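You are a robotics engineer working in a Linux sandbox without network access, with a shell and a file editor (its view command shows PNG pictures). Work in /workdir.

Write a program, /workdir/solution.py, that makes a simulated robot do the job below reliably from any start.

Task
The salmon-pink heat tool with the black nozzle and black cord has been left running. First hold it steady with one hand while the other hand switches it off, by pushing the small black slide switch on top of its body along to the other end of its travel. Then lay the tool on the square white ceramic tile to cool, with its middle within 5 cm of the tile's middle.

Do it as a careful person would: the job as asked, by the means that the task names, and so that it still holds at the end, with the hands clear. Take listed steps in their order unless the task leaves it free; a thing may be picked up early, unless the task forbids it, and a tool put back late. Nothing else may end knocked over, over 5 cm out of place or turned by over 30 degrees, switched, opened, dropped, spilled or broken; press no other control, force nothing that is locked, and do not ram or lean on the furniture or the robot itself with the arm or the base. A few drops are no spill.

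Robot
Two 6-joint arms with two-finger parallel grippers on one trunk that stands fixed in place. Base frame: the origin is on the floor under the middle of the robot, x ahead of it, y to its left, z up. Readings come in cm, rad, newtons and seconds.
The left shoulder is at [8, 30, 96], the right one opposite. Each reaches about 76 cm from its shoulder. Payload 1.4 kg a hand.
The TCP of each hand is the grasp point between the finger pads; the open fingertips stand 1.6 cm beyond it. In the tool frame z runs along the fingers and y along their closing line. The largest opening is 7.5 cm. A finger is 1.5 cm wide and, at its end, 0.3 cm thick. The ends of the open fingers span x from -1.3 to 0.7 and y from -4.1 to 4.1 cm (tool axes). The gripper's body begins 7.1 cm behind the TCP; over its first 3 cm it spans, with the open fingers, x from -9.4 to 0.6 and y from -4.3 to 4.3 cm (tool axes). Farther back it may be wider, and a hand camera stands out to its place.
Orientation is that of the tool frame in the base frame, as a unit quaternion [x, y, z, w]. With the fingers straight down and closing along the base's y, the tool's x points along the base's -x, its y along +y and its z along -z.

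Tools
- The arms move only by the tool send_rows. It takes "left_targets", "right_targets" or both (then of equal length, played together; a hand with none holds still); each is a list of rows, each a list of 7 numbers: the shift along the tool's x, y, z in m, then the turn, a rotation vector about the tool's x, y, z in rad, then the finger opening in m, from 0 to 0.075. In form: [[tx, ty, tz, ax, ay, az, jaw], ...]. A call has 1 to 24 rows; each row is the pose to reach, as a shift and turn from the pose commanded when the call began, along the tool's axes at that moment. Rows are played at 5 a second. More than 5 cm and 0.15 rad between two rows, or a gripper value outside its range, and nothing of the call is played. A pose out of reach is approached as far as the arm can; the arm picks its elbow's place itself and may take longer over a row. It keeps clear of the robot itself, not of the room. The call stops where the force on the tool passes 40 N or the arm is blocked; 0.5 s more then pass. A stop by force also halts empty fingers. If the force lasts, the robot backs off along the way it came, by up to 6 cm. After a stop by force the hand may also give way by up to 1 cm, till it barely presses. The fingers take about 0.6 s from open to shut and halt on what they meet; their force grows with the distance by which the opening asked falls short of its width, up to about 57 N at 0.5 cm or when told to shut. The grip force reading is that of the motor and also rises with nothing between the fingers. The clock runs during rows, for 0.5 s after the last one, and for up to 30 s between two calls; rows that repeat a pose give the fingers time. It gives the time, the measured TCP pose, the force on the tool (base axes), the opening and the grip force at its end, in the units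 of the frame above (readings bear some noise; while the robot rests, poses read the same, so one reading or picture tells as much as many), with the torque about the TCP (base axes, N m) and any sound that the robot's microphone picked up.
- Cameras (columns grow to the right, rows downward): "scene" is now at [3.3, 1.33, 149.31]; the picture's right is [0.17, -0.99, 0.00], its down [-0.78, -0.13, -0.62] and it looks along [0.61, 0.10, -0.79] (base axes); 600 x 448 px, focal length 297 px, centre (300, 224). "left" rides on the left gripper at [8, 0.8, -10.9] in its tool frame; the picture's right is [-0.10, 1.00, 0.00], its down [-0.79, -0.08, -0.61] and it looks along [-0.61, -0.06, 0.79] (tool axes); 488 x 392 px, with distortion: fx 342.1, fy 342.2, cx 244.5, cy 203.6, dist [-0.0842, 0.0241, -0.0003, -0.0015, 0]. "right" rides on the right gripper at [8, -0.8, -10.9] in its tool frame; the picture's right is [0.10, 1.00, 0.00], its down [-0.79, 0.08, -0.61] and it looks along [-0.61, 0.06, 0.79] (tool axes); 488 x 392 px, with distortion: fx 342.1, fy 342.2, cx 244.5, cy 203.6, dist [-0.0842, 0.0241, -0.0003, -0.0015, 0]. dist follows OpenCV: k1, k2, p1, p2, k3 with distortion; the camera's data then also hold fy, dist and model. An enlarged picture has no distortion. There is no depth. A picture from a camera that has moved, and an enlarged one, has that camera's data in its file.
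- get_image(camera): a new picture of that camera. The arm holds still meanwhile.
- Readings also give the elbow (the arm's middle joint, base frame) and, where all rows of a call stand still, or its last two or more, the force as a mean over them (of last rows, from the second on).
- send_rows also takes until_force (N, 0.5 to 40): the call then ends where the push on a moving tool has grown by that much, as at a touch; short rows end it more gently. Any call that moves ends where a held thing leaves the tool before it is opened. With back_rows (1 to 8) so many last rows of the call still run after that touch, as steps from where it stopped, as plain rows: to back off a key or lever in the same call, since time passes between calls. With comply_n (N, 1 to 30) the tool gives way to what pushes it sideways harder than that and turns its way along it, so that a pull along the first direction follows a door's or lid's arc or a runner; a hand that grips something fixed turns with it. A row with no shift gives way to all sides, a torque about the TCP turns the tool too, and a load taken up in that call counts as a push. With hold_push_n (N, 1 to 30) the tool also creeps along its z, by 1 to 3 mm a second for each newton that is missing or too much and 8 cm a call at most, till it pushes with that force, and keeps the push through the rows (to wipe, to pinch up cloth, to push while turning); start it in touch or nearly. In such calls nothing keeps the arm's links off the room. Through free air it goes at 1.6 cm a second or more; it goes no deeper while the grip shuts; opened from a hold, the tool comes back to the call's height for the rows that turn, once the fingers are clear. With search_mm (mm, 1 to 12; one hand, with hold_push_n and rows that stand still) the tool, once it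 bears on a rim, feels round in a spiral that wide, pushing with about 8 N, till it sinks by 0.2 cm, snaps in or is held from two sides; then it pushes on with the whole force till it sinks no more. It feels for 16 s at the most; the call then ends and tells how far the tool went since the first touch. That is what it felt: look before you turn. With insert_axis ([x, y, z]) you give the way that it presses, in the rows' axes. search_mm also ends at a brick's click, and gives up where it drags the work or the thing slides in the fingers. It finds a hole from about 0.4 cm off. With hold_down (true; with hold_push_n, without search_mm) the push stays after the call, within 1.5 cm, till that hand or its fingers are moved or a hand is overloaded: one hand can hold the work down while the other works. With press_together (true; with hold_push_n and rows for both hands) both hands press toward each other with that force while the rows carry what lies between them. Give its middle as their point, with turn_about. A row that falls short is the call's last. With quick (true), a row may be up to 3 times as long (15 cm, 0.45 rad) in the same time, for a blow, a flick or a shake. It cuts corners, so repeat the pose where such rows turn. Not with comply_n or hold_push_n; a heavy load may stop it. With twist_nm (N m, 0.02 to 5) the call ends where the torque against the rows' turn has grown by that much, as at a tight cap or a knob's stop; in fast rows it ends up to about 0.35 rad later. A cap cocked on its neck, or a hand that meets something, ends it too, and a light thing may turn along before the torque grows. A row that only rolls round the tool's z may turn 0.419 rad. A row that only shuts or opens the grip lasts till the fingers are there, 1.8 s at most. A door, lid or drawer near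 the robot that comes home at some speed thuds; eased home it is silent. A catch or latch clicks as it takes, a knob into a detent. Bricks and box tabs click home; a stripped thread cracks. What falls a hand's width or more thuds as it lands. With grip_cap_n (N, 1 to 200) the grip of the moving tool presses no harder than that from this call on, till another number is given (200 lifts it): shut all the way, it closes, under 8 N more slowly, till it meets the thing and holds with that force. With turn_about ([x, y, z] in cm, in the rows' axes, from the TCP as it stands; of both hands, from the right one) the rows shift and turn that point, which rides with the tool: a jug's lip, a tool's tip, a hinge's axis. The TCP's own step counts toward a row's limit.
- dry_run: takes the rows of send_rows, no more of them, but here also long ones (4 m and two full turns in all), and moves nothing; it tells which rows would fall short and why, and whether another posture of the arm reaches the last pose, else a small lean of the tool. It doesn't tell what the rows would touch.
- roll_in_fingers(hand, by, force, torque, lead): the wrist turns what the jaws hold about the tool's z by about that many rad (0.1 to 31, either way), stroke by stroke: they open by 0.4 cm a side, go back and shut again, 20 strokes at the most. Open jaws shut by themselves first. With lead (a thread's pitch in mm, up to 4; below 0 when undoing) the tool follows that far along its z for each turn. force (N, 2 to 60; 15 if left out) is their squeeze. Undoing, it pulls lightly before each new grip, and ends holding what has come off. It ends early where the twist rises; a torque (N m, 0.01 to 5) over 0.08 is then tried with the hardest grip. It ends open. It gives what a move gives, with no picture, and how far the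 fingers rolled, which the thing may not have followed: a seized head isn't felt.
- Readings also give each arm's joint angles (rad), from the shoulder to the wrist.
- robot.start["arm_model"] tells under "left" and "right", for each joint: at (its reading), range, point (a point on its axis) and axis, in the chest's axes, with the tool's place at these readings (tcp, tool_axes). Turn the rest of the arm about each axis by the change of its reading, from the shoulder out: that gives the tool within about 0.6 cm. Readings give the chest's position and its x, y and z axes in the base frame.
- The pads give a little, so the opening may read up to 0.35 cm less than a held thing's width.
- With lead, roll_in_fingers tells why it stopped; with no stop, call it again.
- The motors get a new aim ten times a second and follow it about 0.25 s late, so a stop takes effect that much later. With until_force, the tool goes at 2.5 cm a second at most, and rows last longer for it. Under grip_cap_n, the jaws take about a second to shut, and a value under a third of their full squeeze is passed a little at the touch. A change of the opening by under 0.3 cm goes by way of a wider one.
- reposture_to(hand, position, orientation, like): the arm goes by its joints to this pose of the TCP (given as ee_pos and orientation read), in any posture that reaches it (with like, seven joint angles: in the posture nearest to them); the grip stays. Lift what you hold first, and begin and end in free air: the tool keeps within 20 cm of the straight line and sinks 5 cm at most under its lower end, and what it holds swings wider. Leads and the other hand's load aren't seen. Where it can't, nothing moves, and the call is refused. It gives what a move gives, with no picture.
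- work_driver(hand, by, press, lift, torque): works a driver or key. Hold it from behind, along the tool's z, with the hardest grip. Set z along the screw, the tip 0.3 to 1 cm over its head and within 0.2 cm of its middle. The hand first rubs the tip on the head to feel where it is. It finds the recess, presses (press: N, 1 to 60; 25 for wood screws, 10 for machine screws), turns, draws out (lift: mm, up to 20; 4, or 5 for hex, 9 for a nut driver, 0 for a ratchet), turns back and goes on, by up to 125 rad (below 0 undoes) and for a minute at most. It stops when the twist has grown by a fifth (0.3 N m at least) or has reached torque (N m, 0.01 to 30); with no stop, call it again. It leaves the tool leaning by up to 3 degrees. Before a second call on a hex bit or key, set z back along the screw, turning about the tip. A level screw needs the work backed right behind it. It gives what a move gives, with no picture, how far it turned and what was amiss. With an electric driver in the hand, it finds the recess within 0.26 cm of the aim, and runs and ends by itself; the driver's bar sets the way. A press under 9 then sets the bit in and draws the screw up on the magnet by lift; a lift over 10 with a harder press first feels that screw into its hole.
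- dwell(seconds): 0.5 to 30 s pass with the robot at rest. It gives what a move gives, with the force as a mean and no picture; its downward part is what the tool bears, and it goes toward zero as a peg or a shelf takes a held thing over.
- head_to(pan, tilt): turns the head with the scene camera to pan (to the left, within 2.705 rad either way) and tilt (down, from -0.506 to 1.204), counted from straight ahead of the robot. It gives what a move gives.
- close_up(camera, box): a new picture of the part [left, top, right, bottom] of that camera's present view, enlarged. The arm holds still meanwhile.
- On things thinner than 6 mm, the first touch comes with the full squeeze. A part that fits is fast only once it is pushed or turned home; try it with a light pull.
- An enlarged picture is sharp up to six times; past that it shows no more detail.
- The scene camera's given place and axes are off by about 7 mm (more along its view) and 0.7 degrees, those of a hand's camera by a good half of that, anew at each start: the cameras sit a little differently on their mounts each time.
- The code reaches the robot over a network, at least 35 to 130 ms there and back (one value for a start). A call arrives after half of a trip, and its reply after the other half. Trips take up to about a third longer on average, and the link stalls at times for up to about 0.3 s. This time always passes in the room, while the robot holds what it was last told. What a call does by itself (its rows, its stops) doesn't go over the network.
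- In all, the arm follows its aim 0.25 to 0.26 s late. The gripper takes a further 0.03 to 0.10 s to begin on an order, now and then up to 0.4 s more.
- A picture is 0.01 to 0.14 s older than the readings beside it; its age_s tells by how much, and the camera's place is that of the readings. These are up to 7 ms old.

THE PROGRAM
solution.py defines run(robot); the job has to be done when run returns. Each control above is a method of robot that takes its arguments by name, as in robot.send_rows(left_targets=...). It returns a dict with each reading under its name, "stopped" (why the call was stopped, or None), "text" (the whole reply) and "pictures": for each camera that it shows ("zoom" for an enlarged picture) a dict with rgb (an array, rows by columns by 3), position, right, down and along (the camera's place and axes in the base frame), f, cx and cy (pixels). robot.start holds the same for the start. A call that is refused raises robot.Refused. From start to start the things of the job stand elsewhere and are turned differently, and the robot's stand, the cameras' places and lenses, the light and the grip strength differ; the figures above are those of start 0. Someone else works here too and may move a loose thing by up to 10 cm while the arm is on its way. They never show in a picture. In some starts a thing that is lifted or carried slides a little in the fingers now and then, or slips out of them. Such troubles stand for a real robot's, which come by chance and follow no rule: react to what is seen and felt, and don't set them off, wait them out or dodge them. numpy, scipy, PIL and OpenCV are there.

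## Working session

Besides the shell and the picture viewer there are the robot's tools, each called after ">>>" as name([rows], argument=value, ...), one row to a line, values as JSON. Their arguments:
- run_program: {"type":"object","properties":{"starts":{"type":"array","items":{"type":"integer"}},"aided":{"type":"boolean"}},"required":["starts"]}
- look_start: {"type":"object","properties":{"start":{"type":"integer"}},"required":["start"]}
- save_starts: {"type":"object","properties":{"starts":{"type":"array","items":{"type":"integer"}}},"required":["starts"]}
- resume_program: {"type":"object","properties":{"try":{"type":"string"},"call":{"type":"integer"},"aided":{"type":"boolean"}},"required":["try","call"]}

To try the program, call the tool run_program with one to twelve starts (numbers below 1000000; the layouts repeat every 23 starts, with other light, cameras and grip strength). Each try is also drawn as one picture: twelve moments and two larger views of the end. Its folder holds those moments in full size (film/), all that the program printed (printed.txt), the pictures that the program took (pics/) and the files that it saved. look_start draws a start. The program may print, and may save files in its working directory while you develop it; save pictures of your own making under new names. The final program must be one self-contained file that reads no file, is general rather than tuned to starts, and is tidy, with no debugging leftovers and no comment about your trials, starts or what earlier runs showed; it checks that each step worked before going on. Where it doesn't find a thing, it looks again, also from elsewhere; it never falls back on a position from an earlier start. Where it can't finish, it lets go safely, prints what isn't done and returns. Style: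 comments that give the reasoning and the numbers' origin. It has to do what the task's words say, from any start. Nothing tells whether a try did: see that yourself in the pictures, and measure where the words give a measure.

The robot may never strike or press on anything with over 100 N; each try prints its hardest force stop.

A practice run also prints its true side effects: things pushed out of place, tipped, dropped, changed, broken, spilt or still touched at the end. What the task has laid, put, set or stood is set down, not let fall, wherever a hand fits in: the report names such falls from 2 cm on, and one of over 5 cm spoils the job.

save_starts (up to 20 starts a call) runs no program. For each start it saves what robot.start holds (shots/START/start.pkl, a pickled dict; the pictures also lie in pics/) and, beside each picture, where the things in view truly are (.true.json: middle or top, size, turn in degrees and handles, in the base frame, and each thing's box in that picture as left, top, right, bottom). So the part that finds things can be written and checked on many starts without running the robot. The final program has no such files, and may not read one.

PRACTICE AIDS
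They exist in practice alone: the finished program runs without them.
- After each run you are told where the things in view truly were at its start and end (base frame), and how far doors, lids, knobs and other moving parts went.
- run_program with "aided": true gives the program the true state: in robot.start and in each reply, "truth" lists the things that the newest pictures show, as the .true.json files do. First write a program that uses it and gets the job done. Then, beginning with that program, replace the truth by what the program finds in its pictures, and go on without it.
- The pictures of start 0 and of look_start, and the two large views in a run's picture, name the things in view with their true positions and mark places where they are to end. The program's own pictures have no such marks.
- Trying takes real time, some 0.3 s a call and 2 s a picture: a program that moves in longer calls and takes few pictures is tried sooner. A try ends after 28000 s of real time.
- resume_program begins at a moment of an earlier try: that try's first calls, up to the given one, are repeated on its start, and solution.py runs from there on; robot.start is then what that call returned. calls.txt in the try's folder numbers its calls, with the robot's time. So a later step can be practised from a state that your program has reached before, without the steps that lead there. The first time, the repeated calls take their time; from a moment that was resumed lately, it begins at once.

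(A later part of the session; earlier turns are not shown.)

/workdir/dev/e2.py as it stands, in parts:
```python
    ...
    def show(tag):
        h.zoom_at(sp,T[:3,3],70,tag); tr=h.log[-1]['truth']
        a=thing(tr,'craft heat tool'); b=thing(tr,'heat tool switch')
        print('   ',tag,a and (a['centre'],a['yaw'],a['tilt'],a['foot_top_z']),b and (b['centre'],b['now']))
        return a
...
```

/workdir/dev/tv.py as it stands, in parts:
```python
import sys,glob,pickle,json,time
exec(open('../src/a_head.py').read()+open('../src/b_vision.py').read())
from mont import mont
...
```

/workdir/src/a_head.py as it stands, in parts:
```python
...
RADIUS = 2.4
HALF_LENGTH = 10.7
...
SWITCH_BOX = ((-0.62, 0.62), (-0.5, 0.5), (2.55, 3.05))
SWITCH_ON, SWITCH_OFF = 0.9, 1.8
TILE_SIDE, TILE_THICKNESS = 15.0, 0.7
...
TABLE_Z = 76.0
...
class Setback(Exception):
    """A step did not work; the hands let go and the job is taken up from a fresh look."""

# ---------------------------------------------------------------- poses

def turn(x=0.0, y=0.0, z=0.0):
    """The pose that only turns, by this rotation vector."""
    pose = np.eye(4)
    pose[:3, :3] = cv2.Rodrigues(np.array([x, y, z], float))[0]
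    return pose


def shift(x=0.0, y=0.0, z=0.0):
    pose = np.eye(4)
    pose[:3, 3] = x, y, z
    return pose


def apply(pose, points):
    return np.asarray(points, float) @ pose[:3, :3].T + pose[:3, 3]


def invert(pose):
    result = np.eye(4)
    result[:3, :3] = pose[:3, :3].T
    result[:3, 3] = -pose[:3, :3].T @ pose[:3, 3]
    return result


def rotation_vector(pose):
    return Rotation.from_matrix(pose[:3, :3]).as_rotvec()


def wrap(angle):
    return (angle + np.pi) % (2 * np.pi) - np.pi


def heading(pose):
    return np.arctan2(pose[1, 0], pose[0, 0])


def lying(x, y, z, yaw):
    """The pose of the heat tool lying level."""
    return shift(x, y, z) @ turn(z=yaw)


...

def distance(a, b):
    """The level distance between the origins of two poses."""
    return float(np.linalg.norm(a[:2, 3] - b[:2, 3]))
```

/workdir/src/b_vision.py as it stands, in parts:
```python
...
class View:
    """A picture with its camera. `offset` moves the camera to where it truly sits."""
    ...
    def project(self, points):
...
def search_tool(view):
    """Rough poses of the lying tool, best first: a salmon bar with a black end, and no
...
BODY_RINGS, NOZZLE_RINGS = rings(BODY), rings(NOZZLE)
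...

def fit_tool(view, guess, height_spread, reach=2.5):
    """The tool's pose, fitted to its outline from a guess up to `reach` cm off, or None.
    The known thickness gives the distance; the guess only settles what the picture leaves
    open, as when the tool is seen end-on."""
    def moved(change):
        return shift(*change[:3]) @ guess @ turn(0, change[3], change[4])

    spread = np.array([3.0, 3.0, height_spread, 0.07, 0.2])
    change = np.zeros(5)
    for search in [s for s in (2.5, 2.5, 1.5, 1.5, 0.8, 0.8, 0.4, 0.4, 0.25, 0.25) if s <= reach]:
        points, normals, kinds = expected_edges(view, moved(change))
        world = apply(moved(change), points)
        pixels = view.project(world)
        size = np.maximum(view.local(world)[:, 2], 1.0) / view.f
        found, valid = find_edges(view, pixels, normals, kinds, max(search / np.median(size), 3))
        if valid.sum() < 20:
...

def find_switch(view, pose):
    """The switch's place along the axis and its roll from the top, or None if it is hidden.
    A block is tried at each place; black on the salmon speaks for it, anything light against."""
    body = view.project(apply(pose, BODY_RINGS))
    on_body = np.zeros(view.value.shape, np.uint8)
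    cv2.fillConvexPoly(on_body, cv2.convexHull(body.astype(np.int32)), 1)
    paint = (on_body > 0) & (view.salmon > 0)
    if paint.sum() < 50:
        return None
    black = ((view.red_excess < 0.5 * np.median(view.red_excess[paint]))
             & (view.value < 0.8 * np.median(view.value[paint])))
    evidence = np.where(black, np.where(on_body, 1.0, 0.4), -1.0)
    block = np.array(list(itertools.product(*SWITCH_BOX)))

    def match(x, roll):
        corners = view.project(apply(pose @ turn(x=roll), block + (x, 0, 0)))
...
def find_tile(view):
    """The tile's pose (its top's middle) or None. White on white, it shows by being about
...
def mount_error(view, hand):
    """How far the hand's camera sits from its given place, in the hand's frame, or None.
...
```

```bash
cd /workdir/dev && python3 - <<'EOF'
s=open('../src/a_head.py').read()
s=s.replace('SWITCH_ON, SWITCH_OFF = 0.9, 1.8','SWITCH_ON, SWITCH_OFF = 1.0, 1.9')
open('../src/a_head.py','w').write(s)
s=open('../src/b_vision.py').read()
s=s.replace('''def fit_tool(view, guess, height_spread, reach=2.5):''','''def fit_tool(view, guess, height_spread, reach=2.5, yaw_spread=0.2):''')
s=s.replace("height_spread, 0.07, 0.2])","height_spread, 0.07, yaw_spread])")
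s=s.replace('''def find_switch(view, pose):''','''def barrel_mask(view, pose):
    mask = np.zeros(view.value.shape, np.uint8)
    outline = cv2.convexHull(np.round(view.project(apply(pose, BODY_RINGS))).astype(np.int32))
    return cv2.fillConvexPoly(mask, outline, 1) > 0


def mismatch(view, pose):
    """How ill the barrel at this pose covers the salmon patch, from 0 up: table that shows
    within it plus salmon that runs on beyond it. Dark fingers may hide any part."""
    barrel, salmon = barrel_mask(view, pose), view.salmon > 0
    if np.sum(barrel & salmon) < 0.25 * barrel.sum() + 20:
        return 1.0
    bare = barrel & (view.redness < 0.25) & (view.value > 0.55 * view.table_value)
    longer = barrel_mask(view, pose @ shift(x=-4)) | barrel_mask(view, pose @ shift(x=4))
    return float(bare.sum() + np.sum(salmon & longer & ~barrel)) / barrel.sum()


def locate_tool(view, guesses, height_spread):
    """The best fit from these guesses, or None. The barrel's sides also fit when it is
    shifted along its axis, so shifted guesses follow until one covers the patch well."""
    best = (0.12, None)
    for along, guess in itertools.product((0, -2.5, 2.5, -5, 5), guesses):
        pose = fit_tool(view, guess @ shift(x=along), height_spread)
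        if pose is not None:
            best = min(best, (mismatch(view, pose), pose), key=lambda entry: entry[0])
        if best[0] < 0.04:
            break
    return best[1]


def find_switch(view, pose):''')
s=s.replace('''    body = view.project(apply(pose, BODY_RINGS))
    on_body = np.zeros(view.value.shape, np.uint8)
    cv2.fillConvexPoly(on_body, cv2.convexHull(body.astype(np.int32)), 1)
    paint = (on_body > 0) & (view.salmon > 0)
''','''    on_body = barrel_mask(view, pose)
    paint = on_body & (view.salmon > 0)
''')
open('../src/b_vision.py','w').write(s)
EOF
cat > t9.py <<'EOF'
from t7 import *
rng=np.random.default_rng(0)
for n,v,T,_ in views:
    P=fit_tool(v,T,1.5); o=[]
    t0=time.time()
    for k in range(6):
        G=shift(*rng.normal(0,[2,2,.7]))@T@turn(z=rng.normal(0,.1)); Q=locate_tool(v,[G],1.5)
        o.append('None' if Q is None else '%.1f'%np.linalg.norm(Q[:3,3]-P[:3,3]))
    print(n,'%.3f'%mismatch(v,P),[round(mismatch(v,P@shift(x=d)),2) for d in(-2,-1,1,2)],o,round((time.time()-t0)/6,2))
EOF
python3 t9.py
```

```text
start0z 0.005 [np.float64(0.16), np.float64(0.08), np.float64(0.08), np.float64(0.2)] ['0.1', '0.3', '0.0', 'None', '0.1', '0.2'] 0.05
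start0hover 0.006 [np.float64(0.13), np.float64(0.06), np.float64(0.05), np.float64(0.1)] ['0.1', '0.1', '0.0', '0.0', '0.1', '0.1'] 0.06
start0near 0.014 [np.float64(0.07), np.float64(0.04), np.float64(0.06), np.float64(0.2)] ['0.0', '0.0', '0.0', '0.0', '0.0', '0.0'] 0.05
start1z 0.009 [np.float64(0.12), np.float64(0.06), np.float64(0.05), np.float64(0.12)] ['1.7', '0.1', '0.2', '0.6', '0.1', '0.3'] 0.07
start1hover 0.004 [np.float64(0.14), np.float64(0.06), np.float64(0.05), np.float64(0.1)] ['0.3', '0.2', '0.1', '0.1', '0.2', '0.3'] 0.06
start1near 0.009 [np.float64(0.07), np.float64(0.03), np.float64(0.06), np.float64(0.18)] ['0.1', '0.1', '0.1', '0.1', '0.6', '0.0'] 0.05
start10z 0.015 [np.float64(0.17), np.float64(0.09), np.float64(0.11), np.float64(0.24)] ['0.2', '0.0', '0.0', '0.2', '0.1', '0.1'] 0.05
start10hover 0.012 [np.float64(0.1), np.float64(0.05), np.float64(0.05), np.float64(0.1)] ['0.1', '0.1', '0.1', '0.0', '0.0', '0.2'] 0.05
start10near 0.017 [np.float64(0.07), np.float64(0.04), np.float64(0.06), np.float64(0.18)] ['0.0', '0.0', '0.1', '0.0', '0.0', '0.0'] 0.05
start12z 0.033 [np.float64(0.15), np.float64(0.08), np.float64(0.07), np.float64(0.14)] ['0.2', 'None', '0.5', '0.2', '1.0', 'None'] 0.05
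start12hover 0.028 [np.float64(0.16), np.float64(0.08), np.float64(0.05), np.float64(0.08)] ['0.1', '0.1', '0.0', '0.1', '0.0', '0.1'] 0.05
start12near 0.022 [np.float64(0.08), np.float64(0.04), np.float64(0.06), np.float64(0.14)] ['0.0', '0.1', '0.0', '0.0', '0.0', '0.0'] 0.07
start14z 0.015 [np.float64(0.15), np.float64(0.07), np.float64(0.09), np.float64(0.19)] ['0.3', '0.3', '0.3', '0.1', '0.1', '0.1'] 0.05
start14hover 0.008 [np.float64(0.04), np.float64(0.01), np.float64(0.04), np.float64(0.09)] ['0.0', '0.2', '0.9', '0.2', '0.2', '0.1'] 0.05
start14near 0.014 [np.float64(0.26), np.float64(0.1), np.float64(0.05), np.float64(0.08)] ['0.1', '0.0', '0.3', '0.1', '0.2', '0.0'] 0.13
start15z 0.006 [np.float64(0.15), np.float64(0.07), np.float64(0.09), np.float64(0.2)] ['None', '0.2', '0.2', 'None', '0.1', '0.0'] 0.04
start15hover 0.007 [np.float64(0.03), np.float64(0.02), np.float64(0.06), np.float64(0.15)] ['0.0', '0.1', '0.1', 'None', '0.1', '0.0'] 0.06
start15near 0.005 [np.float64(0.1), np.float64(0.03), np.float64(0.03), np.float64(0.07)] ['0.0', 'None', '0.1', '0.3', '0.1', 'None'] 0.1
start16z 0.043 [np.float64(0.15), np.float64(0.09), np.float64(0.11), np.float64(0.23)] ['0.2', '0.1', '0.0', '0.6', '0.0', '0.3'] 0.23
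start16hover 0.005 [np.float64(0.1), np.float64(0.05), np.float64(0.06), np.float64(0.21)] ['0.0', 'None', '0.0', '0.1', '0.0', '0.1'] 0.04
start16near 0.008 [np.float64(0.08), np.float64(0.04), np.float64(0.06), np.float64(0.19)] ['0.0', '0.0', '0.0', '0.0', '0.0', '0.0'] 0.05
start19z 0.016 [np.float64(0.17), np.float64(0.09), np.float64(0.11), np.float64(0.24)] ['0.1', '0.1', '0.2', '0.4', '0.1', '0.2'] 0.05
start19hover 0.022 [np.float64(0.11), np.float64(0.06), np.float64(0.06), np.float64(0.1)] ['0.1', '0.1', 'None', '0.1', '0.1', '0.0'] 0.05
start19near 0.039 [np.float64(0.09), np.float64(0.05), np.float64(0.08), np.float64(0.16)] ['0.0', '0.0', '0.0', '0.0', '0.0', '0.7'] 0.1
start22z 0.008 [np.float64(0.16), np.float64(0.07), np.float64(0.1), np.float64(0.23)] ['0.0', '0.2', '0.1', '0.3', '0.2', '0.2'] 0.05
start22hover 0.006 [np.float64(0.02), np.float64(0.01), np.float64(0.05), np.float64(0.12)] ['0.0', '0.0', '0.1', '0.0', 'None', '0.0'] 0.05
start22near 0.018 [np.float64(0.31), np.float64(0.13), np.float64(0.1), np.float64(0.16)] ['0.0', '0.0', '0.0', '0.0', '0.0', 'None'] 0.05
start27z 0.015 [np.float64(0.16), np.float64(0.07), np.float64(0.09), np.float64(0.19)] ['0.3', '0.1', '0.4', '1.7', '0.0', '0.1'] 0.05
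start27hover 0.005 [np.float64(0.02), np.float64(0.01), np.float64(0.05), np.float64(0.12)] ['0.1', '0.0', '0.2', '0.1', '0.1', 'None'] 0.04
start27near 0.006 [np.float64(0.21), np.float64(0.05), np.float64(0.05), np.float64(0.09)] ['0.0', '0.1', '0.0', '0.0', '0.0', '0.0'] 0.05
start6z 0.011 [np.float64(0.17), np.float64(0.08), np.float64(0.1), np.float64(0.22)] ['0.0', '0.5', '0.2', '0.2', '0.1', '0.4'] 0.04
start6hover 0.008 [np.float64(0.03), np.float64(0.02), np.float64(0.05), np.float64(0.13)] ['0.1', '0.0', '0.0', 'None', '0.1', '0.1'] 0.05
start6near 0.014 [np.float64(0.1), np.float64(0.04), np.float64(0.02), np.float64(0.04)] ['0.0', 'None', '0.1', '0.1', '0.0', '0.0'] 0.07
start9z 0.012 [np.float64(0.14), np.float64(0.07), np.float64(0.06), np.float64(0.13)] ['0.7', '0.4', '0.1', '0.1', '0.6', '0.2'] 0.04
start9hover 0.007 [np.float64(0.11), np.float64(0.05), np.float64(0.05), np.float64(0.09)] ['0.1', '2.5', '0.1', '0.0', '0.1', '0.1'] 0.06
start9near 0.020 [np.float64(0.07), np.float64(0.04), np.float64(0.05), np.float64(0.12)] ['0.0', '0.0', '0.0', '0.0', '0.0', '0.0'] 0.05
r8 0.003 [np.float64(0.06), np.float64(0.03), np.float64(0.03), np.float64(0.1)] ['0.0', '0.0', '0.0', '0.0', '0.0', '0.0'] 0.05
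r4.5 0.005 [np.float64(0.05), np.float64(0.02), np.float64(0.03), np.float64(0.1)] ['0.1', '0.1', '0.0', '0.0', '0.0', '0.0'] 0.05
```

```bash
cd /workdir && python3 - <<'EOF'
s=open('src/b_vision.py').read()
a=s.index('def locate_tool'); b=s.index('def find_switch')
s=s[:a]+'''def locate_tool(view, guess, height_spread):
    """The tool's pose from a guess up to about 4 cm off, or None. The barrel's sides also fit
    when it is shifted along its axis, so several fits are made and the best cover wins."""
    fits = [fit_tool(view, guess @ shift(along, across), height_spread)
            for along, across in itertools.product((0, -2.5, 2.5), (0, -2.5, 2.5))]
    ranked = [(mismatch(view, pose), pose) for pose in fits if pose is not None]
    # True fits leave under 0.05; a fit that is 2 cm off leaves 0.1 to 0.2.
    return cheapest(entry for entry in ranked if entry[0] < 0.1)[1]


'''+s[b:]
open('src/b_vision.py','w').write(s)
s=open('src/a_head.py').read()
s=s.replace('''# ---------------------------------------------------------------- poses
''','''def cheapest(entries):
    """The (cost, thing) pair of least finite cost, or (infinity, None)."""
    return min([(np.inf, None), *entries], key=lambda entry: entry[0])


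# ---------------------------------------------------------------- poses
''')
open('src/a_head.py','w').write(s)
EOF
cat > src/c_arm.py <<'EOF'

# ---------------------------------------------------------------- the arms

# Links and limits, taken from the robot's arm model. The six joints are the azimuth, the
# shoulder, the elbow's bend from straight, and the wrist's pitch, tilt and spin.
SHOULDERS = {"left": np.array([6.0, 30.0, 96.0]), "right": np.array([6.0, -30.0, 96.0])}
SHOULDER_LINK, UPPER_ARM, FOREARM, WRIST_LINK = 2.0, 26.39, 25.23, 7.4
FOREARM_KINK = 0.24
WRIST = np.array([-4.39, 0.0, -16.64])
WRIST_LIMITS = np.array([1.536, 1.536, 2.059])
DOWN = np.diag([-1.0, 1.0, -1.0, 1.0])
OPEN = 7.5
# Parked out here, the hands hide nothing of the work from the head camera.
PARK = {"left": shift(30, 44, 95) @ turn(z=0.5) @ DOWN,
        "right": shift(32, -36, 95) @ turn(z=-0.2) @ DOWN}


def solve_arm(side, pose):
    """The joints nearest to this pose of the hand, and how much room they leave to the arm's
    limits, in cm (0.08 rad counts as 1 cm; below 0 the pose is out of reach)."""
    x, y, z = apply(pose, WRIST) - SHOULDERS[side]
    azimuth = np.arctan2(y, x)
    local = turn(z=-azimuth) @ pose @ DOWN
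    lean = -np.arctan2(local[0, 2], local[2, 2])
    out = np.hypot(x, y) - SHOULDER_LINK - WRIST_LINK * np.sin(lean)
    up = z + WRIST_LINK * np.cos(lean)
    slack = UPPER_ARM + FOREARM - np.hypot(out, up)
    span = UPPER_ARM + FOREARM - max(slack, 0.2)
    bend = np.arccos(max((span ** 2 - UPPER_ARM ** 2 - FOREARM ** 2)
                         / (2 * UPPER_ARM * FOREARM), -1))
    shoulder = np.arctan2(out, up) - np.arctan2(FOREARM * np.sin(bend),
                                                UPPER_ARM + FOREARM * np.cos(bend))
    wrist = np.array([np.pi - lean - shoulder - bend - FOREARM_KINK, -np.arcsin(local[1, 2]),
                      np.arctan2(local[1, 0], local[1, 1])])
    room = min(slack, np.min(WRIST_LIMITS - np.abs(wrist)) / 0.08)
    wrist = np.clip(wrist, 0.02 - WRIST_LIMITS, WRIST_LIMITS - 0.02)
    return np.array([azimuth, shoulder, bend, *wrist]), room


def hand_pose(side, joints):
    azimuth, shoulder, bend, pitch, tilt, spin = joints
    lean = np.pi - shoulder - bend - FOREARM_KINK - pitch
    out = (SHOULDER_LINK + UPPER_ARM * np.sin(shoulder) + FOREARM * np.sin(shoulder + bend)
           + WRIST_LINK * np.sin(lean))
    up = (UPPER_ARM * np.cos(shoulder) + FOREARM * np.cos(shoulder + bend)
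          - WRIST_LINK * np.cos(lean))
    return (shift(*SHOULDERS[side]) @ turn(z=azimuth) @ shift(out, 0, up) @ turn(y=-lean)
            @ turn(x=tilt) @ turn(z=spin) @ DOWN @ shift(*-WRIST))


class Arm:
    """One arm. It keeps the pose last commanded, since the rows of a call count from there."""

    def __init__(self, robot, side):
        self.robot, self.side = robot, side
        self.read(robot.start)
        self.command, self.jaw = self.pose, OPEN
        self.clicked = False
        self.camera_error = None
        self.camera_estimates = []
        self.calibrate(robot.start["pictures"][side])

    def read(self, reply):
        self.pose = shift(*reply[f"{self.side}_ee_pos"])
        self.pose[:3, :3] = Rotation.from_quat(reply[f"{self.side}_orientation"]).as_matrix()
        self.width = reply[f"{self.side}_width"]

    def play(self, poses):
        """Send these poses as rows. Sixteen to a call keep its whole turn small enough for
        the rotation vectors of neighbouring rows to stay within the allowed step."""
        for first in range(0, len(poses), 16):
            batch = poses[first:first + 16]
            steps = [invert(self.command) @ pose for pose in batch]
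            rows = [[*map(float, step[:3, 3] / 100), *map(float, rotation_vector(step)),
                     self.jaw / 100] for step in steps]
            reply = self.robot.send_rows(**{f"{self.side}_targets": rows})
            self.read(reply)
            self.clicked |= "click" in reply["text"]
            self.command = batch[-1]
            if reply["stopped"] or "out of reach" in reply["text"]:
                self.command = self.pose
                raise Setback(f"the {self.side} arm stopped: {reply['stopped'] or 'out of reach'}")

    def follow(self, path, step):
        """Go along path(0 to 1) by at most `step` cm a row, 0.03 rad counting as 1 cm. The last
        row is repeated, so that the arm is at rest for the readings and for a picture."""
        samples = [path(t) for t in np.linspace(0, 1, 21)]
        changes = [invert(a) @ b for a, b in zip(samples, samples[1:])]
        length = 20 * max(max(np.linalg.norm(change[:3, 3]),
                              np.linalg.norm(rotation_vector(change)) / 0.03) for change in changes)
        times = np.linspace(0, 1, int(length / step) + 2)[1:]
        self.play([path(t) for t in (*times, 1)])

    def straight(self, goal, step=1.5):
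        """Move in a straight line, as far as the joints allow."""
        start = self.command
        change = invert(start) @ goal

        def path(t):
            pose = start @ shift(*t * change[:3, 3]) @ turn(*t * rotation_vector(change))
            return hand_pose(self.side, solve_arm(self.side, pose)[0])

        self.follow(path, step)

    def nudge(self, offset, step=1.0):
        self.straight(shift(*offset) @ self.command, step)

    def settle(self, goal):
        """The soft joints stop up to 1 cm short, so what the readings miss is added on."""
        self.straight(goal)
        for _ in range(3):
            miss = goal[:3, 3] - self.pose[:3, 3]
            if np.linalg.norm(miss) < 0.35:
                break
            self.nudge(np.clip(miss, -1, 1))

    def travel(self, goal):
        """A long move through free air. It goes by the joints, so all of it is within reach,
        and the shoulder first lifts the hand to about 17 cm above the table."""
        def raised(pose):
            lift = max(TABLE_Z + 17 - pose[2, 3], 0) / 45
            return solve_arm(self.side, pose)[0] - (0, lift, 0, 0, 0, 0)

        stops = [solve_arm(self.side, self.command)[0], raised(self.command), raised(goal),
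                 solve_arm(self.side, goal)[0]]
        for a, b in zip(stops, stops[1:]):
            if np.abs(b - a).max() > 0.005:
                self.follow(lambda t, a=a, b=b: hand_pose(self.side, a + t * (b - a)), 3.2)

    def touch(self, direction, limit):
        """Go on along this direction till the hand stops following, and tell whether it did.
        The arm gives about 2.5 N for each cm that it is held back, far less than the friction
        in its force readings, so the position is the better sense of touch."""
        for _ in range(int(limit / 0.5)):
            before = self.pose[:3, 3]
            self.nudge(0.5 * np.asarray(direction))
            if (self.pose[:3, 3] - before) @ direction < 0.2:
                return True
        return False

    def fingers(self, opening):
        self.jaw = opening
        self.play([self.command] * 3)

    def picture(self):
        return self.robot.get_image(camera=self.side)["pictures"][self.side]

    def view(self):
        return View(self.picture(), self.pose[:3, :3] @ self.camera_error)

    def calibrate(self, picture):
        """Take the camera's mounting error as known once two pictures agree on it."""
        error = mount_error(View(picture), self.pose)
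        if error is not None:
            for earlier in self.camera_estimates:
                if np.linalg.norm(error - earlier) < 0.4:
                    self.camera_error = (error + earlier) / 2
            self.camera_estimates.append(error)

    def prepare_camera(self):
        """Show the open fingertips against the bare front of the table till the camera's
        place is known. Failing that, the given place has to do."""
        for x, y in ((34, 18), (36, 8), (30, 12), (38, 14)) if self.side == "left" else (
                (36, -10), (32, -4), (40, -12), (30, -10)):
            if self.camera_error is None:
                self.travel(shift(x, y, TABLE_Z + 17) @ DOWN)
                self.calibrate(self.picture())
        if self.camera_error is None:
            self.camera_error = np.median(self.camera_estimates or [np.zeros(3)], axis=0)

EOF
cat > src/d_plan.py <<'EOF'

# ---------------------------------------------------------------- planning

# The tool is carried this high: clear of the tile and the cord, yet with little way to fall.
CARRY_HEIGHT = 2.8
# Its weight pulls the hand down by about this much.
SAG = 1.6
PUSH_LEAN = np.radians(40)
# The middle of the shut fingertips' end, in the hand's frame.
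SHUT_TIP = np.array([-0.3, 0.0, 1.6])
CORD_END, NOZZLE_END = 1, -1

Move = namedtuple("Move", "side grasp goal")


def grasp_pose(x, camera_end, lean_degrees, roll_degrees):
    """A hand's pose in the tool's frame: astride the barrel at x, its camera toward one end,
    leaning toward that end and rolled about the barrel. Rolled, it takes the barrel less deep,
    so that the lower finger clears the table."""
    lean, roll = np.radians([lean_degrees, roll_degrees])
    return (turn(x=roll) @ shift(x, 0, 0.2 + 1.8 * abs(roll))
            @ turn(z=np.pi if camera_end == CORD_END else 0) @ turn(y=-lean) @ DOWN)


# Grasps as (cost, pose); a cost of 1 weighs as much as 1 cm less room for the arm. The holding
# grasps lean back from the barrel's rear, which leaves the switch free for the other hand.
HOLDING_GRASPS = [(abs(lean - 38) / 8 + abs(roll) / 8, grasp_pose(6, CORD_END, lean, roll))
                  for lean in (35, 40, 45, 50) for roll in (0, -10, 10)]
# Past 35 degrees toward the nozzle, the camera would come down on it.
GRASPS = [(abs(x - 2) / 3 + abs(lean - 10) / 25 + (roll / 14) ** 2, grasp_pose(x, end, lean, roll))
          for end, most in ((CORD_END, 50), (NOZZLE_END, 35)) for lean in range(-10, most + 1, 5)
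          for x in (-1.5, 2, 5) for roll in (0, -10, 10, -20, 20)]


def above(tool, grasp):
    """Where the hand looks before a grasp: the fingertips clear the switch by 2 cm, and the
    step toward the camera's side brings the whole barrel into the picture."""
    return tool @ shift(4 * np.sign(grasp[0, 0]), 0, 6.8) @ grasp


def pusher(x, height, tilt):
    """The right hand's pose in the tool's frame with its shut fingertips over the axis at x.
    They point down and toward the cord like a chisel, with their broad side to the switch."""
    return (shift(x, 0, height) @ turn(x=tilt) @ turn(y=-PUSH_LEAN) @ turn(z=-np.pi / 2) @ DOWN
            @ shift(*-SHUT_TIP))


def strain(side, poses):
    """The cost of working near the arm's limits: none with 2.5 cm of room in all these poses."""
    room = min(solve_arm(side, pose)[1] for pose in poses)
    return np.inf if room < 0.4 else 1.5 * max(2.5 - room, 0)


def grasp_strain(side, tool, grasp):
    return strain(side, [shift(z=z) @ tool @ grasp for z in (0, CARRY_HEIGHT + SAG)])


def pusher_tilt(tool):
    """The cost and the angle of the right hand's best sideways tilt at this tool."""
    return cheapest((abs(tilt + 0.1) / 0.15
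                     + strain("right", [tool @ pusher(x, h, tilt) for x, h in ((-3, 8), (4, 2))]),
                     tilt) for tilt in np.radians([-5, -10, -15, -20]))


def unwound(pose):
    """The heading, counted so that no turn between two headings winds the cord around the
    tool: the cord's end always swings by way of the wall, or of the left."""
    return wrap(heading(pose) - 0.7) + 0.7


def between(start, goal, t):
    """The level pose on the way from start (t = 0) to goal (t = 1)."""
    return lying(*(1 - t) * start[:3, 3] + t * goal[:3, 3],
                 (1 - t) * unwound(start) + t * unwound(goal))


def way(start, goal):
    """How far the tool's ends move between two poses, roughly."""
    return distance(start, goal) + HALF_LENGTH * abs(unwound(goal) - unwound(start))


def gap_to_tile(tool, tile, xs):
    points = apply(invert(tile) @ tool, [(x, 0, 0) for x in xs])[:, :2]
    return np.linalg.norm(np.maximum(np.abs(points) - TILE_SIDE / 2, 0), axis=1).min() - RADIUS


def work_cost(pose, tile):
    """How ill a place suits for switching off. The tool has to lie across in front of the
    robot, beside the tile, with both arms at ease; nearer than 51 cm the cord grows taut."""
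    if abs(heading(pose) - 1.6) > 0.45 or gap_to_tile(pose, tile, (-4, 0, 4, 9)) < 1.5:
        return np.inf
    return (pusher_tilt(pose)[0] + 0.6 * max(2.5 - gap_to_tile(pose, tile, (-10.7, -7)), 0)
            + 0.12 * max(51 - pose[0, 3], 0) + 0.1 * max(pose[1, 3] - 11, 0)
            + min(cost + grasp_strain("left", pose, grasp) for cost, grasp in HOLDING_GRASPS[:6:3]))


def work_places(tool, tile):
    """Places for switching off as (cost, pose), among them the one where the tool lies."""
    poses = [lying(x, y, tool[2, 3], np.radians(yaw)) for x in range(44, 57, 2)
             for y in range(0, 23, 2) for yaw in (75, 85, 95, 105)]
    return [(work_cost(tool, tile) - 1.5, tool)] + [(work_cost(pose, tile), pose) for pose in poses]


def tile_places(tile):
    """Places on the tile as (cost, pose). Lying across, the tool leaves its cord slack. Where
    an arm's reach ends, up to 3 of the 5 cm allowed are given up toward its shoulder."""
    middle = tile[:3, 3] + (0, 0, RADIUS)
    ways = [(shoulder - middle) * (1, 1, 0) for shoulder in SHOULDERS.values()]
    shorts = [np.zeros(3)] + [cm * v / np.linalg.norm(v) for cm in (1, 2, 3) for v in ways]
    return [(1.3 * np.linalg.norm(short) + abs(yaw - 80) / 35,
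             lying(*middle + short, np.radians(yaw)))
            for short in shorts for yaw in range(-90, 181, 10)]


def best_place(side, tool, grasp, places, bound=np.inf):
    """The cheapest of these places that the tool can be carried to, as (cost, pose)."""
    best = (bound, None)
    for cost, goal in sorted(places, key=lambda place: place[0]):
        if cost >= best[0]:
            break
        cost += way(tool, goal) / 40 + grasp_strain(side, goal, grasp)
        if cost < best[0] and all(grasp_strain(side, between(tool, goal, t), grasp) < np.inf
                                  for t in np.arange(1, 8) / 8):
            best = (cost, goal)
    return best


def best_move(sides, tool, grasps, places):
    """The cheapest way to take the tool to one of these places, or None."""
    picks = [(cost + grasp_strain(side, tool, grasp), side, grasp)
             for side in sides for cost, grasp in grasps]
    least, move = np.inf, None
    for cost, side, grasp in sorted(picks, key=lambda pick: pick[0]):
        if cost >= least:
            break
        rest, goal = best_place(side, tool, grasp, places, least - cost)
        if goal is not None:
            least, move = cost + rest, Move(side, grasp, goal)
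    return move


HOLD, DELIVER, RESTAGE = "hold it for switching off", "lay it on the tile", "take it anew"


def plan(tool, tile, running):
    """The purpose of the next grasp and its move. If no grasp serves the next step of the job
    directly, the tool is first brought to a place from which one does."""
    places = work_places(tool, tile)
    if running:
        # A grasp that also reaches the tile saves taking the tool anew, which counts as 6.
        grasps = [(cost + best_place("left", places[0][1], grasp, tile_places(tile), 6)[0], grasp)
                  for cost, grasp in HOLDING_GRASPS]
        purpose, move = HOLD, best_move(["left"], tool, grasps, places)
    else:
        purpose, move = DELIVER, best_move(SHOULDERS, tool, GRASPS, tile_places(tile))
    if move is None:
        purpose, move = RESTAGE, best_move(SHOULDERS, tool, GRASPS, places[1:])
    if move is None:
        raise Setback("no grasp reaches the tool")
    return purpose, move

EOF
cat > dev/tp.py <<'EOF'
import sys,glob,pickle,json,time
exec(''.join(open('../src/'+f).read() for f in('a_head.py','b_vision.py','c_arm.py','d_plan.py')))
def thing(tr,name):
    for t in tr or []:
        if t['name']==name: return t
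def TT(t): return lying(*t['centre'],np.radians(t['yaw']))
def fp(P): return f"({P[0,3]:.0f},{P[1,3]:.0f},{np.degrees(heading(P)):.0f})"
def fg(g):
    R=g[:3,:3]; roll=np.degrees(np.arctan(R[2,1]/R[1,1])); end='C' if g[0,0]>0 else 'N'
    return f"[{end} x{g[0,3]:.0f} l{np.degrees(np.arcsin(-R[0,2]*np.sign(g[0,0]))):.0f} r{roll:.0f}]"
LAY=[]
for i in range(23):
    th=json.load(open(f'../shots/{i}/pics/000_scene.true.json'))['things']; k=thing(th,'drying tile')
    LAY.append((TT(thing(th,'craft heat tool')),lying(*k['top'],np.radians(k['yaw']))))
def chain(T,K):
    out=fp(T)+' tile'+fp(K); running=True; moves=[]
    for n in range(5):
        try: p,m=plan(T,K,running)
        except Setback: return out+' FAIL',None
        moves.append((T,m))
        out+=f" | {p[:4]} {m.side[0]}{fg(m.grasp)} s{grasp_strain(m.side,T,m.grasp):.1f} ->{fp(m.goal)}"; T=m.goal
        if p==DELIVER: return out,moves
        if p==HOLD:
            running=False; out+=f" t{np.degrees(pusher_tilt(T)[1]):.0f} gap{gap_to_tile(T,K,(-10.7,-7)):.0f}"
            c,g=best_place('left',T,m.grasp,tile_places(K))
            if g is not None: return out+f" =>{fp(g)} off{distance(g,K):.0f} s{grasp_strain('left',g,m.grasp):.1f}",moves
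    return out+' LOOP',None
if __name__=='__main__':
    for s in SHOULDERS: print(solve_arm(s,PARK[s]),abs(hand_pose(s,solve_arm(s,PARK[s])[0])-PARK[s]).max())
    for i,(T,K) in enumerate(LAY):
        t0=time.time(); print(i,chain(T,K)[0],round(time.time()-t0,1))
EOF
cd dev && python3 tp.py
```

```text
(array([ 0.52424424,  0.19467376,  1.48938538,  1.21753351, -0.        ,
       -0.02424424]), np.float64(3.9808310725925886)) 1.1102230246251565e-16
(array([-0.22301302,  0.15315298,  1.53847241,  1.20996726, -0.        ,
        0.02301302]), np.float64(4.075409192381111)) 1.1102230246251565e-16
0 (64,15,82) tile(62,-9,38) | take l[C x2 l15 r-20] s1.2 ->(50,10,75) | hold l[C x6 l40 r-0] s0.0 ->(50,10,75) t-5 gap6 =>(62,-9,140) off0 s0.0 0.9
1 (54,18,35) tile(69,-4,93) | take l[N x2 l15 r0] s0.0 ->(50,10,75) | hold l[C x6 l50 r-0] s0.1 ->(50,10,75) t-5 gap11 =>(69,-4,150) off0 s0.0 1.0
2 (55,9,0) tile(54,-9,72) | take l[N x2 l25 r0] s0.0 ->(46,10,75) | hold l[C x6 l40 r-0] s0.0 ->(46,10,75) t-5 gap3 =>(54,-9,100) off0 s0.0 0.8
3 (56,14,-1) tile(64,-12,-32) | take l[N x2 l25 r0] s0.0 ->(50,10,75) | hold l[C x6 l50 r-0] s0.1 ->(50,10,75) t-5 gap11 =>(64,-12,130) off0 s0.3 1.0
4 (52,17,-160) tile(45,-7,-16) | hold l[C x6 l35 r-0] s0.0 ->(46,16,75) t-5 gap2 =>(45,-7,80) off0 s0.0 0.2
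5 (58,20,-1) tile(49,-7,172) | take l[N x2 l25 r0] s0.0 ->(44,16,75) | hold l[C x6 l35 r-0] s0.0 ->(44,16,75) t-5 gap2 =>(49,-7,90) off0 s0.0 0.7
6 (66,14,122) tile(68,-9,-147) | hold l[C x6 l50 r-0] s0.0 ->(52,2,85) t-5 gap4 =>(67,-9,140) off1 s0.0 0.5
7 (60,16,49) tile(59,-10,111) | take l[N x2 l25 r-10] s0.0 ->(50,10,75) | hold l[C x6 l40 r-0] s0.0 ->(50,10,75) t-5 gap3 =>(59,-10,120) off0 s0.0 0.8
8 (57,8,77) tile(52,-16,-123) | hold l[C x6 l40 r-10] s1.7 ->(50,10,75) t-5 gap3 =>(52,-16,90) off0 s0.0 0.4
9 (60,17,31) tile(48,-11,-120) | take l[N x2 l35 r0] s0.0 ->(46,14,75) | hold l[C x6 l40 r-0] s0.0 ->(46,14,75) t-5 gap3 =>(48,-11,90) off0 s0.0 0.8
10 (45,1,-95) tile(59,-15,168) | take l[N x2 l10 r0] s0.1 ->(50,6,75) | hold l[C x6 l45 r-0] s0.0 ->(50,6,75) t-5 gap4 =>(59,-15,130) off0 s0.0 1.0
11 (62,10,131) tile(58,-13,-112) | hold l[C x6 l40 r-0] s0.0 ->(50,10,75) t-5 gap5 =>(58,-13,130) off0 s0.0 0.4
12 (57,24,-18) tile(68,-3,-13) | take l[N x2 l20 r0] s0.0 ->(50,10,75) | hold l[C x6 l45 r-0] s0.0 ->(50,10,75) t-5 gap11 =>(68,-3,150) off0 s0.0 1.0
13 (63,8,-178) tile(49,-15,176) | hold l[C x6 l40 r-0] s0.0 ->(50,10,75) t-5 gap4 =>(49,-15,90) off0 s0.3 0.3
14 (46,15,166) tile(52,-9,166) | hold l[C x6 l40 r-0] s0.0 ->(44,10,75) t-5 gap3 =>(52,-9,90) off0 s0.0 0.2
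15 (53,14,-173) tile(68,-8,-170) | hold l[C x6 l50 r-0] s0.0 ->(52,2,85) t-5 gap5 =>(68,-8,150) off0 s0.2 0.4
16 (56,25,-45) tile(67,4,149) | take l[N x2 l20 r0] s0.0 ->(50,10,75) | hold l[C x6 l40 r-0] s0.0 ->(50,10,75) t-5 gap6 =>(67,4,140) off0 s0.0 0.9
17 (54,12,83) tile(45,-17,-155) | hold l[C x6 l40 r-0] s0.0 ->(50,10,75) t-5 gap4 =>(45,-17,90) off0 s0.0 0.3
18 (53,21,-178) tile(57,-13,-81) | hold l[C x6 l40 r-0] s0.0 ->(50,10,75) t-5 gap4 =>(57,-13,120) off0 s0.0 0.4
19 (61,16,-79) tile(57,-8,141) | take l[N x2 l35 r10] s0.0 ->(44,16,75) | hold l[C x6 l35 r-0] s0.0 ->(44,16,75) t-5 gap11 =>(57,-8,120) off0 s0.0 0.9
20 (55,15,58) tile(57,-15,92) | take l[C x2 l10 r-10] s0.0 ->(50,10,75) | hold l[C x6 l40 r-0] s0.0 ->(50,10,75) t-5 gap5 =>(57,-15,130) off0 s0.0 0.8
21 (55,15,32) tile(52,-12,128) | take l[N x2 l20 r0] s0.0 ->(48,10,75) | hold l[C x6 l40 r-0] s0.0 ->(48,10,75) t-5 gap3 =>(52,-12,100) off0 s0.0 0.8
22 (64,14,141) tile(48,-10,169) | hold l[C x6 l40 r-0] s0.0 ->(46,14,75) t-5 gap2 =>(48,-10,80) off0 s0.0 0.2
```

```bash
cd /workdir && python3 - <<'EOF'
s=open('src/d_plan.py').read()
a=s.index('def above('); b=s.index('def pusher(')
s=s[:a]+'''def backed_off(grasp, height, aside=0.0):
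    """The grasp drawn off the barrel by this height, and moved toward its camera's end."""
    outward = -grasp[:3, 2] * (0, 1, 1)
    offset = height * outward / np.linalg.norm(outward) + (aside * np.sign(grasp[0, 0]), 0, 0)
    return shift(*offset) @ grasp


'''+s[b:]
open('src/d_plan.py','w').write(s)
s=open('src/a_head.py').read()
s=s.replace('''def distance(a, b):''','''def levelled(pose, x=0.0):
    """The level pose that has the same heading and the same point at x on its axis."""
    return lying(*apply(pose, (x, 0, 0)), heading(pose)) @ shift(x=-x)


def distance(a, b):''')
open('src/a_head.py','w').write(s)
s=open('src/c_arm.py').read()
a=s.index('    def prepare_camera')
s=s[:a]+'''    def prepare_camera(self):
        """Show the open fingertips against the bare front of the table till the camera's
        place is known. Failing that, the given place has to do."""
        for pose in BARE_VIEWS[self.side]:
            if self.camera_error is None:
                self.travel(pose)
                self.calibrate(self.picture())
        if self.camera_error is None:
            self.camera_error = np.median(self.camera_estimates or [np.zeros(3)], axis=0)

'''
s=s.replace('''

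def solve_arm''','''BARE_VIEWS = {"left": [PARK["left"]] + [shift(28, y, 93) @ DOWN for y in (30, 20, 10)],
              "right": [shift(x, y, 93) @ DOWN for x, y in ((36, -12), (28, -8), (28, 0), (32, -4))]}


def solve_arm''')
open('src/c_arm.py','w').write(s)
EOF
cat > src/e_job.py <<'EOF'

# ---------------------------------------------------------------- the job

UP = np.array([0.0, 0.0, 1.0])
# The barrel is 4.5 to 4.8 cm thick where it is taken, and the pads give up to 0.35 cm.
HELD_WIDTH = (4.1, 5.2)
SWITCH_MIDWAY = (SWITCH_ON + SWITCH_OFF) / 2
# The task allows 5 cm; the rest is left for the error of measuring.
ON_TILE = 4.0


class Job:
    """Poses from the head camera are kept in the frame of the arms' readings."""

    def __init__(self, robot):
        self.robot = robot
        self.arms = {side: Arm(robot, side) for side in SHOULDERS}
        self.running = True
        self.tool = self.tile = None
        self.scene = None
        self.scene_error = np.zeros(3)
        # The arm whose fingers are around the tool, its grasp, and whether it bears the tool.
        self.carrier = self.grasp = None
        self.lifted = False

    # ------------------------------------------------------------ looking with the head

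    def enlarged(self, pose, radius):
        """A new, enlarged view from the head camera of what lies within `radius` of a pose."""
        middle = pose[:3, 3] - self.scene_error
        half = radius * self.scene.f / self.scene.local(middle)[2] * np.array([4 / 3, 1])
        size = np.array([self.scene.width, self.scene.height])
        centre = np.clip(self.scene.project(middle), half, size - half)
        box = [int(value) for value in (*centre - half, *centre + half)]
        return View(self.robot.close_up(camera="scene", box=box)["pictures"]["zoom"],
                    self.scene_error)

    def overviews(self):
        """Views of the table from ever other places, each with a way to look closer."""
        for pan, tilt in ((0.05, 0.9), (0.4, 0.8), (-0.3, 1.0)):
            self.robot.head_to(pan=pan, tilt=tilt)
            self.scene = View(self.robot.get_image(camera="scene")["pictures"]["scene"])
            yield self.scene, self.enlarged
        arm = self.arms["left"]
        arm.prepare_camera()
        for x, y, yaw in ((36, 16, -0.4), (40, 2, -0.6), (40, 26, 0)):
            arm.travel(shift(x, y, TABLE_Z + 26) @ turn(z=yaw) @ turn(y=-0.25) @ DOWN)
            view = arm.view()
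            yield view, lambda pose, radius, view=view: view

    def survey(self):
        """Find the tool and the tile anew."""
        tool = tile = None
        for view, closer in self.overviews():
            for guess in search_tool(view) if tool is None else ():
                close = closer(guess, 14)
                tool = locate_tool(close, guess, 0.5)
                if tool is not None:
                    switch = find_switch(close, tool)
                    self.running |= switch is not None and switch[0] < SWITCH_MIDWAY - 0.15
                    break
            # The tool may hide so much of the tile that only an enlarged picture shows it.
            for guess in (find_tile(view), self.tile):
                if tile is None and guess is not None:
                    tile = find_tile(closer(guess, 18))
            if tool is not None and tile is not None:
                self.tool, self.tile = levelled(tool), tile
                return
        raise Setback(f"the {'heat tool' if tool is None else 'tile'} is nowhere to be seen")

    # ------------------------------------------------------------ taking and carrying

    def take(self, arm, grasp):
        """Close in on the tool by the hand's own camera, and grip it."""
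        arm.prepare_camera()
        # From here the fingertips clear the switch by 2 cm and the whole barrel is in view.
        arm.travel(self.tool @ backed_off(grasp, 6.8, 4))
        tool = locate_tool(arm.view(), self.tool, 1.5)
        if tool is None or way(self.tool, tool) > 4.5:
            raise Setback("the tool is no longer where it was")
        tool = levelled(tool, grasp[0, 3])
        if grasp_strain(arm.side, tool, grasp) == np.inf:
            self.scene_error += (tool - self.tool)[:3, 3] * (1, 1, 0)
            raise Setback("the tool lies too far off for this grasp")
        # The hand's angle reads up to 6 degrees wrong, which costs 1 mm for each cm it goes
        # blind. So it looks again with the fingertips level with the barrel's top.
        self.carrier, self.grasp = arm, grasp
        arm.straight(tool @ backed_off(grasp, 3.5, 1))
        view = arm.view()
        closer = fit_tool(view, tool, 0.8, reach=1.5, yaw_spread=0.04)
        tool = tool if closer is None else levelled(closer, grasp[0, 3])
        if mismatch(view, tool) > 0.2:
            raise Setback("the tool is no longer between the fingers")
        arm.settle(tool @ grasp)
        if np.linalg.norm((arm.pose - tool @ grasp)[:3, 3]) > 1.0:
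            raise Setback("the fingers did not get down around the barrel")
        arm.fingers(0)
        self.tool = tool
        self.check_hold()

    def holds(self):
        return self.carrier.jaw == 0 and HELD_WIDTH[0] < self.carrier.width < HELD_WIDTH[1]

    def check_hold(self):
        if not self.holds():
            raise Setback(f"the fingers are {self.carrier.width} cm apart, not on the barrel")

    def carry(self, goal):
        """Lift the tool and bring it over the goal. The arm's sag changes along the way, so
        it goes in legs of about 9 cm and corrects its height after each."""
        arm, start = self.carrier, self.tool
        sag = arm.command[2, 3] - arm.pose[2, 3] if self.lifted else SAG
        self.lifted = True
        for t in np.linspace(0, 1, int(way(start, goal) / 9) + 2):
            self.tool = between(start, goal, t)
            target = shift(z=CARRY_HEIGHT) @ self.tool @ self.grasp
            arm.straight(shift(z=sag) @ target)
            self.check_hold()
            sag = np.clip(sag + 0.7 * (target[2, 3] - arm.pose[2, 3]), 0, 2 * SAG)

    def set_down(self):
        """Lower the tool till what is beneath bears it."""
        arm = self.carrier
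        arm.nudge((0, 0, (self.tool @ self.grasp - arm.command)[2, 3]), step=0.6)
        if not arm.touch(-UP, 4):
            raise Setback("nothing bears the tool")
        self.lifted = False
        self.tool = levelled(arm.pose @ invert(self.grasp), self.grasp[0, 3])
        self.check_hold()

    def clear_hands(self):
        """Set down what is held, let go and park both hands."""
        for arm in self.arms.values():
            if arm is not self.carrier:
                self.park(arm)
        if self.carrier is not None:
            arm = self.carrier
            if self.lifted and arm.width > 1:
                self.set_down()
            # With the pressure taken off first, the hand stays put as the fingers open.
            arm.nudge((arm.pose - arm.command)[:3, 3])
            arm.fingers(OPEN)
            self.carrier, self.lifted = None, False
            arm.straight(arm.command @ invert(self.grasp) @ backed_off(self.grasp, 7.5, 1))
            self.park(arm)

    @staticmethod
    def park(arm):
        arm.travel(PARK[arm.side])
        if arm.jaw != OPEN:
            arm.fingers(OPEN)

    # ------------------------------------------------------------ the switch

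    def switch_off(self):
        """With the left hand holding the tool down, slide the switch with the right."""
        self.carrier.nudge(-0.7 * UP)
        arm = self.arms["right"]
        arm.prepare_camera()
        arm.fingers(0)
        tilt = pusher_tilt(self.tool)[1]
        if tilt is None:
            raise Setback("the right hand does not reach the switch")
        arm.travel(self.tool @ pusher(-3, 8, tilt))
        tool = locate_tool(arm.view(), self.tool, 1.5)
        if tool is None:
            raise Setback("the right hand does not see the tool")
        tool, switch = self.look_at_switch(arm, tool, tilt)
        for _ in range(3):
            self.check_hold()
            if switch is None:
                raise Setback("the switch is hidden")
            clicked = self.slide_switch(arm, tool, switch, tilt)
            tool, switch = self.look_at_switch(arm, tool, tilt)
            if clicked if switch is None else switch[0] > SWITCH_MIDWAY + 0.1:
                self.running = False
                self.park(arm)
                return
        raise Setback("the switch did not move")

    @staticmethod
    def look_at_switch(arm, tool, tilt):
        arm.straight(levelled(tool) @ pusher(-2, 5, tilt))
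        view = arm.view()
        tool = locate_tool(view, tool, 0.8)
        if tool is None:
            raise Setback("the right hand lost sight of the tool")
        return tool, find_switch(view, tool)

    @staticmethod
    def slide_switch(arm, tool, switch, tilt):
        """Set the fingertips on the barrel before the switch and slide them toward the cord.
        Riding on the barrel, they cannot pass over the switch, which is only 0.6 cm high."""
        place, roll = switch
        frame = levelled(tool, place) @ turn(x=roll)
        along, across, outward = frame[:3, :3].T
        front = place + SWITCH_BOX[0][0]

        def tip(pose):
            return apply(invert(frame) @ pose, SHUT_TIP)

        arm.settle(frame @ pusher(front - 1.4, 4.0, np.clip(tilt - roll, -0.35, 0.35)))
        # The first 2 cm take up the joints' friction, which would pass for a touch.
        arm.nudge(-2 * outward, step=0.5)
        arm.clicked = False
        if arm.touch(-outward, 2.5):
            for _ in range(14):
                x, y, _ = tip(arm.pose)
                # A hand that trails its command by 2 cm pushes with some 10 N: the end stop.
                if arm.clicked or x > SWITCH_OFF + 0.3 or tip(arm.command)[0] - x > 2:
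                    break
                arm.nudge(0.4 * along - np.clip(0.6 * y, -0.3, 0.3) * across)
            arm.nudge(0.3 * along)
        # Straight up first, or the fingertips might drag the switch back.
        arm.nudge((arm.pose - arm.command)[:3, 3] + 3 * outward - 0.3 * along)
        return arm.clicked

    # ------------------------------------------------------------ the tile

    def deliver(self):
        """Carry the held tool to the tile and set it down there. The tile is looked for before
        each leg, since someone may have moved it."""
        for _ in range(4):
            tile = find_tile(self.enlarged(self.tile, 22))
            moved = tile is not None and distance(tile, self.tile) > 2
            if self.lifted and not moved:
                self.set_down()
                return
            self.tile = self.tile if tile is None else tile
            goal = best_place(self.carrier.side, self.tool, self.grasp, tile_places(self.tile))[1]
            if goal is None:
                raise Setback("this grasp does not reach the tile")
            self.carry(goal)

    def advance(self):
        """Look at the table and do the next step of the job. Tell whether it was done already."""
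        self.survey()
        if not self.running and distance(self.tool, self.tile) < ON_TILE:
            return True
        purpose, move = plan(self.tool, self.tile, self.running)
        print(f"The {move.side} hand takes the tool to {purpose}.")
        stays = move.goal is self.tool
        self.take(self.arms[move.side], move.grasp)
        if purpose != DELIVER and not stays:
            self.carry(move.goal)
            self.set_down()
        if purpose == HOLD:
            self.switch_off()
        if purpose != RESTAGE:
            self.deliver()
        return False


def run(robot):
    job = Job(robot)
    # Three rounds do the job: bring the tool within reach, switch it off and lay it down,
    # check. The others are for setbacks.
    for _ in range(12):
        try:
            job.clear_hands()
            if job.advance():
                print("Done: the heat tool is off and lies on the tile.")
                return
        except (Setback, robot.Refused) as trouble:
            print(f"Setback: {trouble}.")
    try:
        job.clear_hands()
    except (Setback, robot.Refused) as trouble:
        print(f"The hands are not clear: {trouble}.")
    print("Not done: the heat tool is " + ("still running." if job.running else
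                                           "off, but was not seen lying on the tile."))
EOF
cat > dev/hook.py <<'EOF'


# ======== development only
import pickle as _pk
_LOG=[]; _ST={'truth':None,'t':0}
def _f(P): return 'None' if P is None else f"({P[0,3]:.1f},{P[1,3]:.1f},{P[2,3]:.1f} y{np.degrees(heading(P)):.0f} t{np.degrees(np.arcsin(P[2,0])):.0f})"
def _tr():
    o=''
    for t in _ST['truth'] or []:
        if t['name']=='craft heat tool': o+=f" T{t['centre']} y{t['yaw']} t{t['tilt']}"
        if t['name']=='heat tool switch': o+=f" sw{t['now']}"
    return o
def _d(*a): _LOG.append(f"{_ST['t']:.0f}s "+' '.join(map(str,a)))
class _R:
    def __init__(s,r): s.r=r; s.start=r.start; s.Refused=r.Refused; s.n=0
    def __getattr__(s,name):
        def call(**k):
            r=getattr(s.r,name)(**k); s.n+=1; _ST['t']=r.get('time_s',_ST['t'])
            if r.get('truth'): _ST['truth']=r['truth']
            if r.get('stopped') or 'heard' in r['text'] or 'reach' in r['text']: _d(s.n,name,r.get('stopped'),[l for l in r['text'].split('\n') if 'heard' in l or 'reach' in l])
            if r.get('pictures'): _d('pic',s.n,list(r['pictures']),_tr())
            return r
        return call
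def _wrap(owner,name,show):
    f=owner[name] if isinstance(owner,dict) else getattr(owner,name)
    def g(*a,**k):
        try: r=f(*a,**k)
        except Setback as e:
            _d(name,'SETBACK',e); raise
        _d(name,show(a,r)); return r
    if isinstance(owner,dict): owner[name]=g
    else: setattr(owner,name,staticmethod(g) if isinstance(owner.__dict__[name],staticmethod) else g)
_G=globals()
_wrap(_G,'locate_tool',lambda a,r:_f(r)+('' if r is None else ' mm%.3f'%mismatch(a[0],r)))
_wrap(_G,'find_switch',lambda a,r:r and (round(r[0],2),round(np.degrees(r[1]))))
_wrap(_G,'find_tile',lambda a,r:_f(r))
_wrap(_G,'mount_error',lambda a,r:None if r is None else r.round(2))
_wrap(_G,'plan',lambda a,r:(r[0],r[1].side,r[1].grasp[:3,3].round(1),r[1].grasp[:3,2].round(2),_f(r[1].goal)))
_wrap(Arm,'straight',lambda a,r:f"{a[0].side} at{a[0].pose[:3,3].round(1)} err{(a[0].pose-a[0].command)[:3,3].round(1)} w{a[0].width}")
for _n in('take','carry','set_down','switch_off','deliver','survey','clear_hands'): _wrap(Job,_n,lambda a,r:'ok '+_f(a[0].tool))
_run=run
def run(robot):
    try: _run(_R(robot))
    finally: open('debug.txt','w').write('\n'.join(_LOG)+'\n')
EOF
cat > dev/build.sh <<'EOF'
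#!/bin/sh
cd /workdir
cat src/a_head.py src/b_vision.py src/c_arm.py src/d_plan.py src/e_job.py > solution.py
[ "$1" = dev ] && cat dev/hook.py >> solution.py
python3 -m py_compile solution.py && wc -l solution.py
EOF
chmod +x dev/build.sh; dev/build.sh dev
```

```text
1096 solution.py
```

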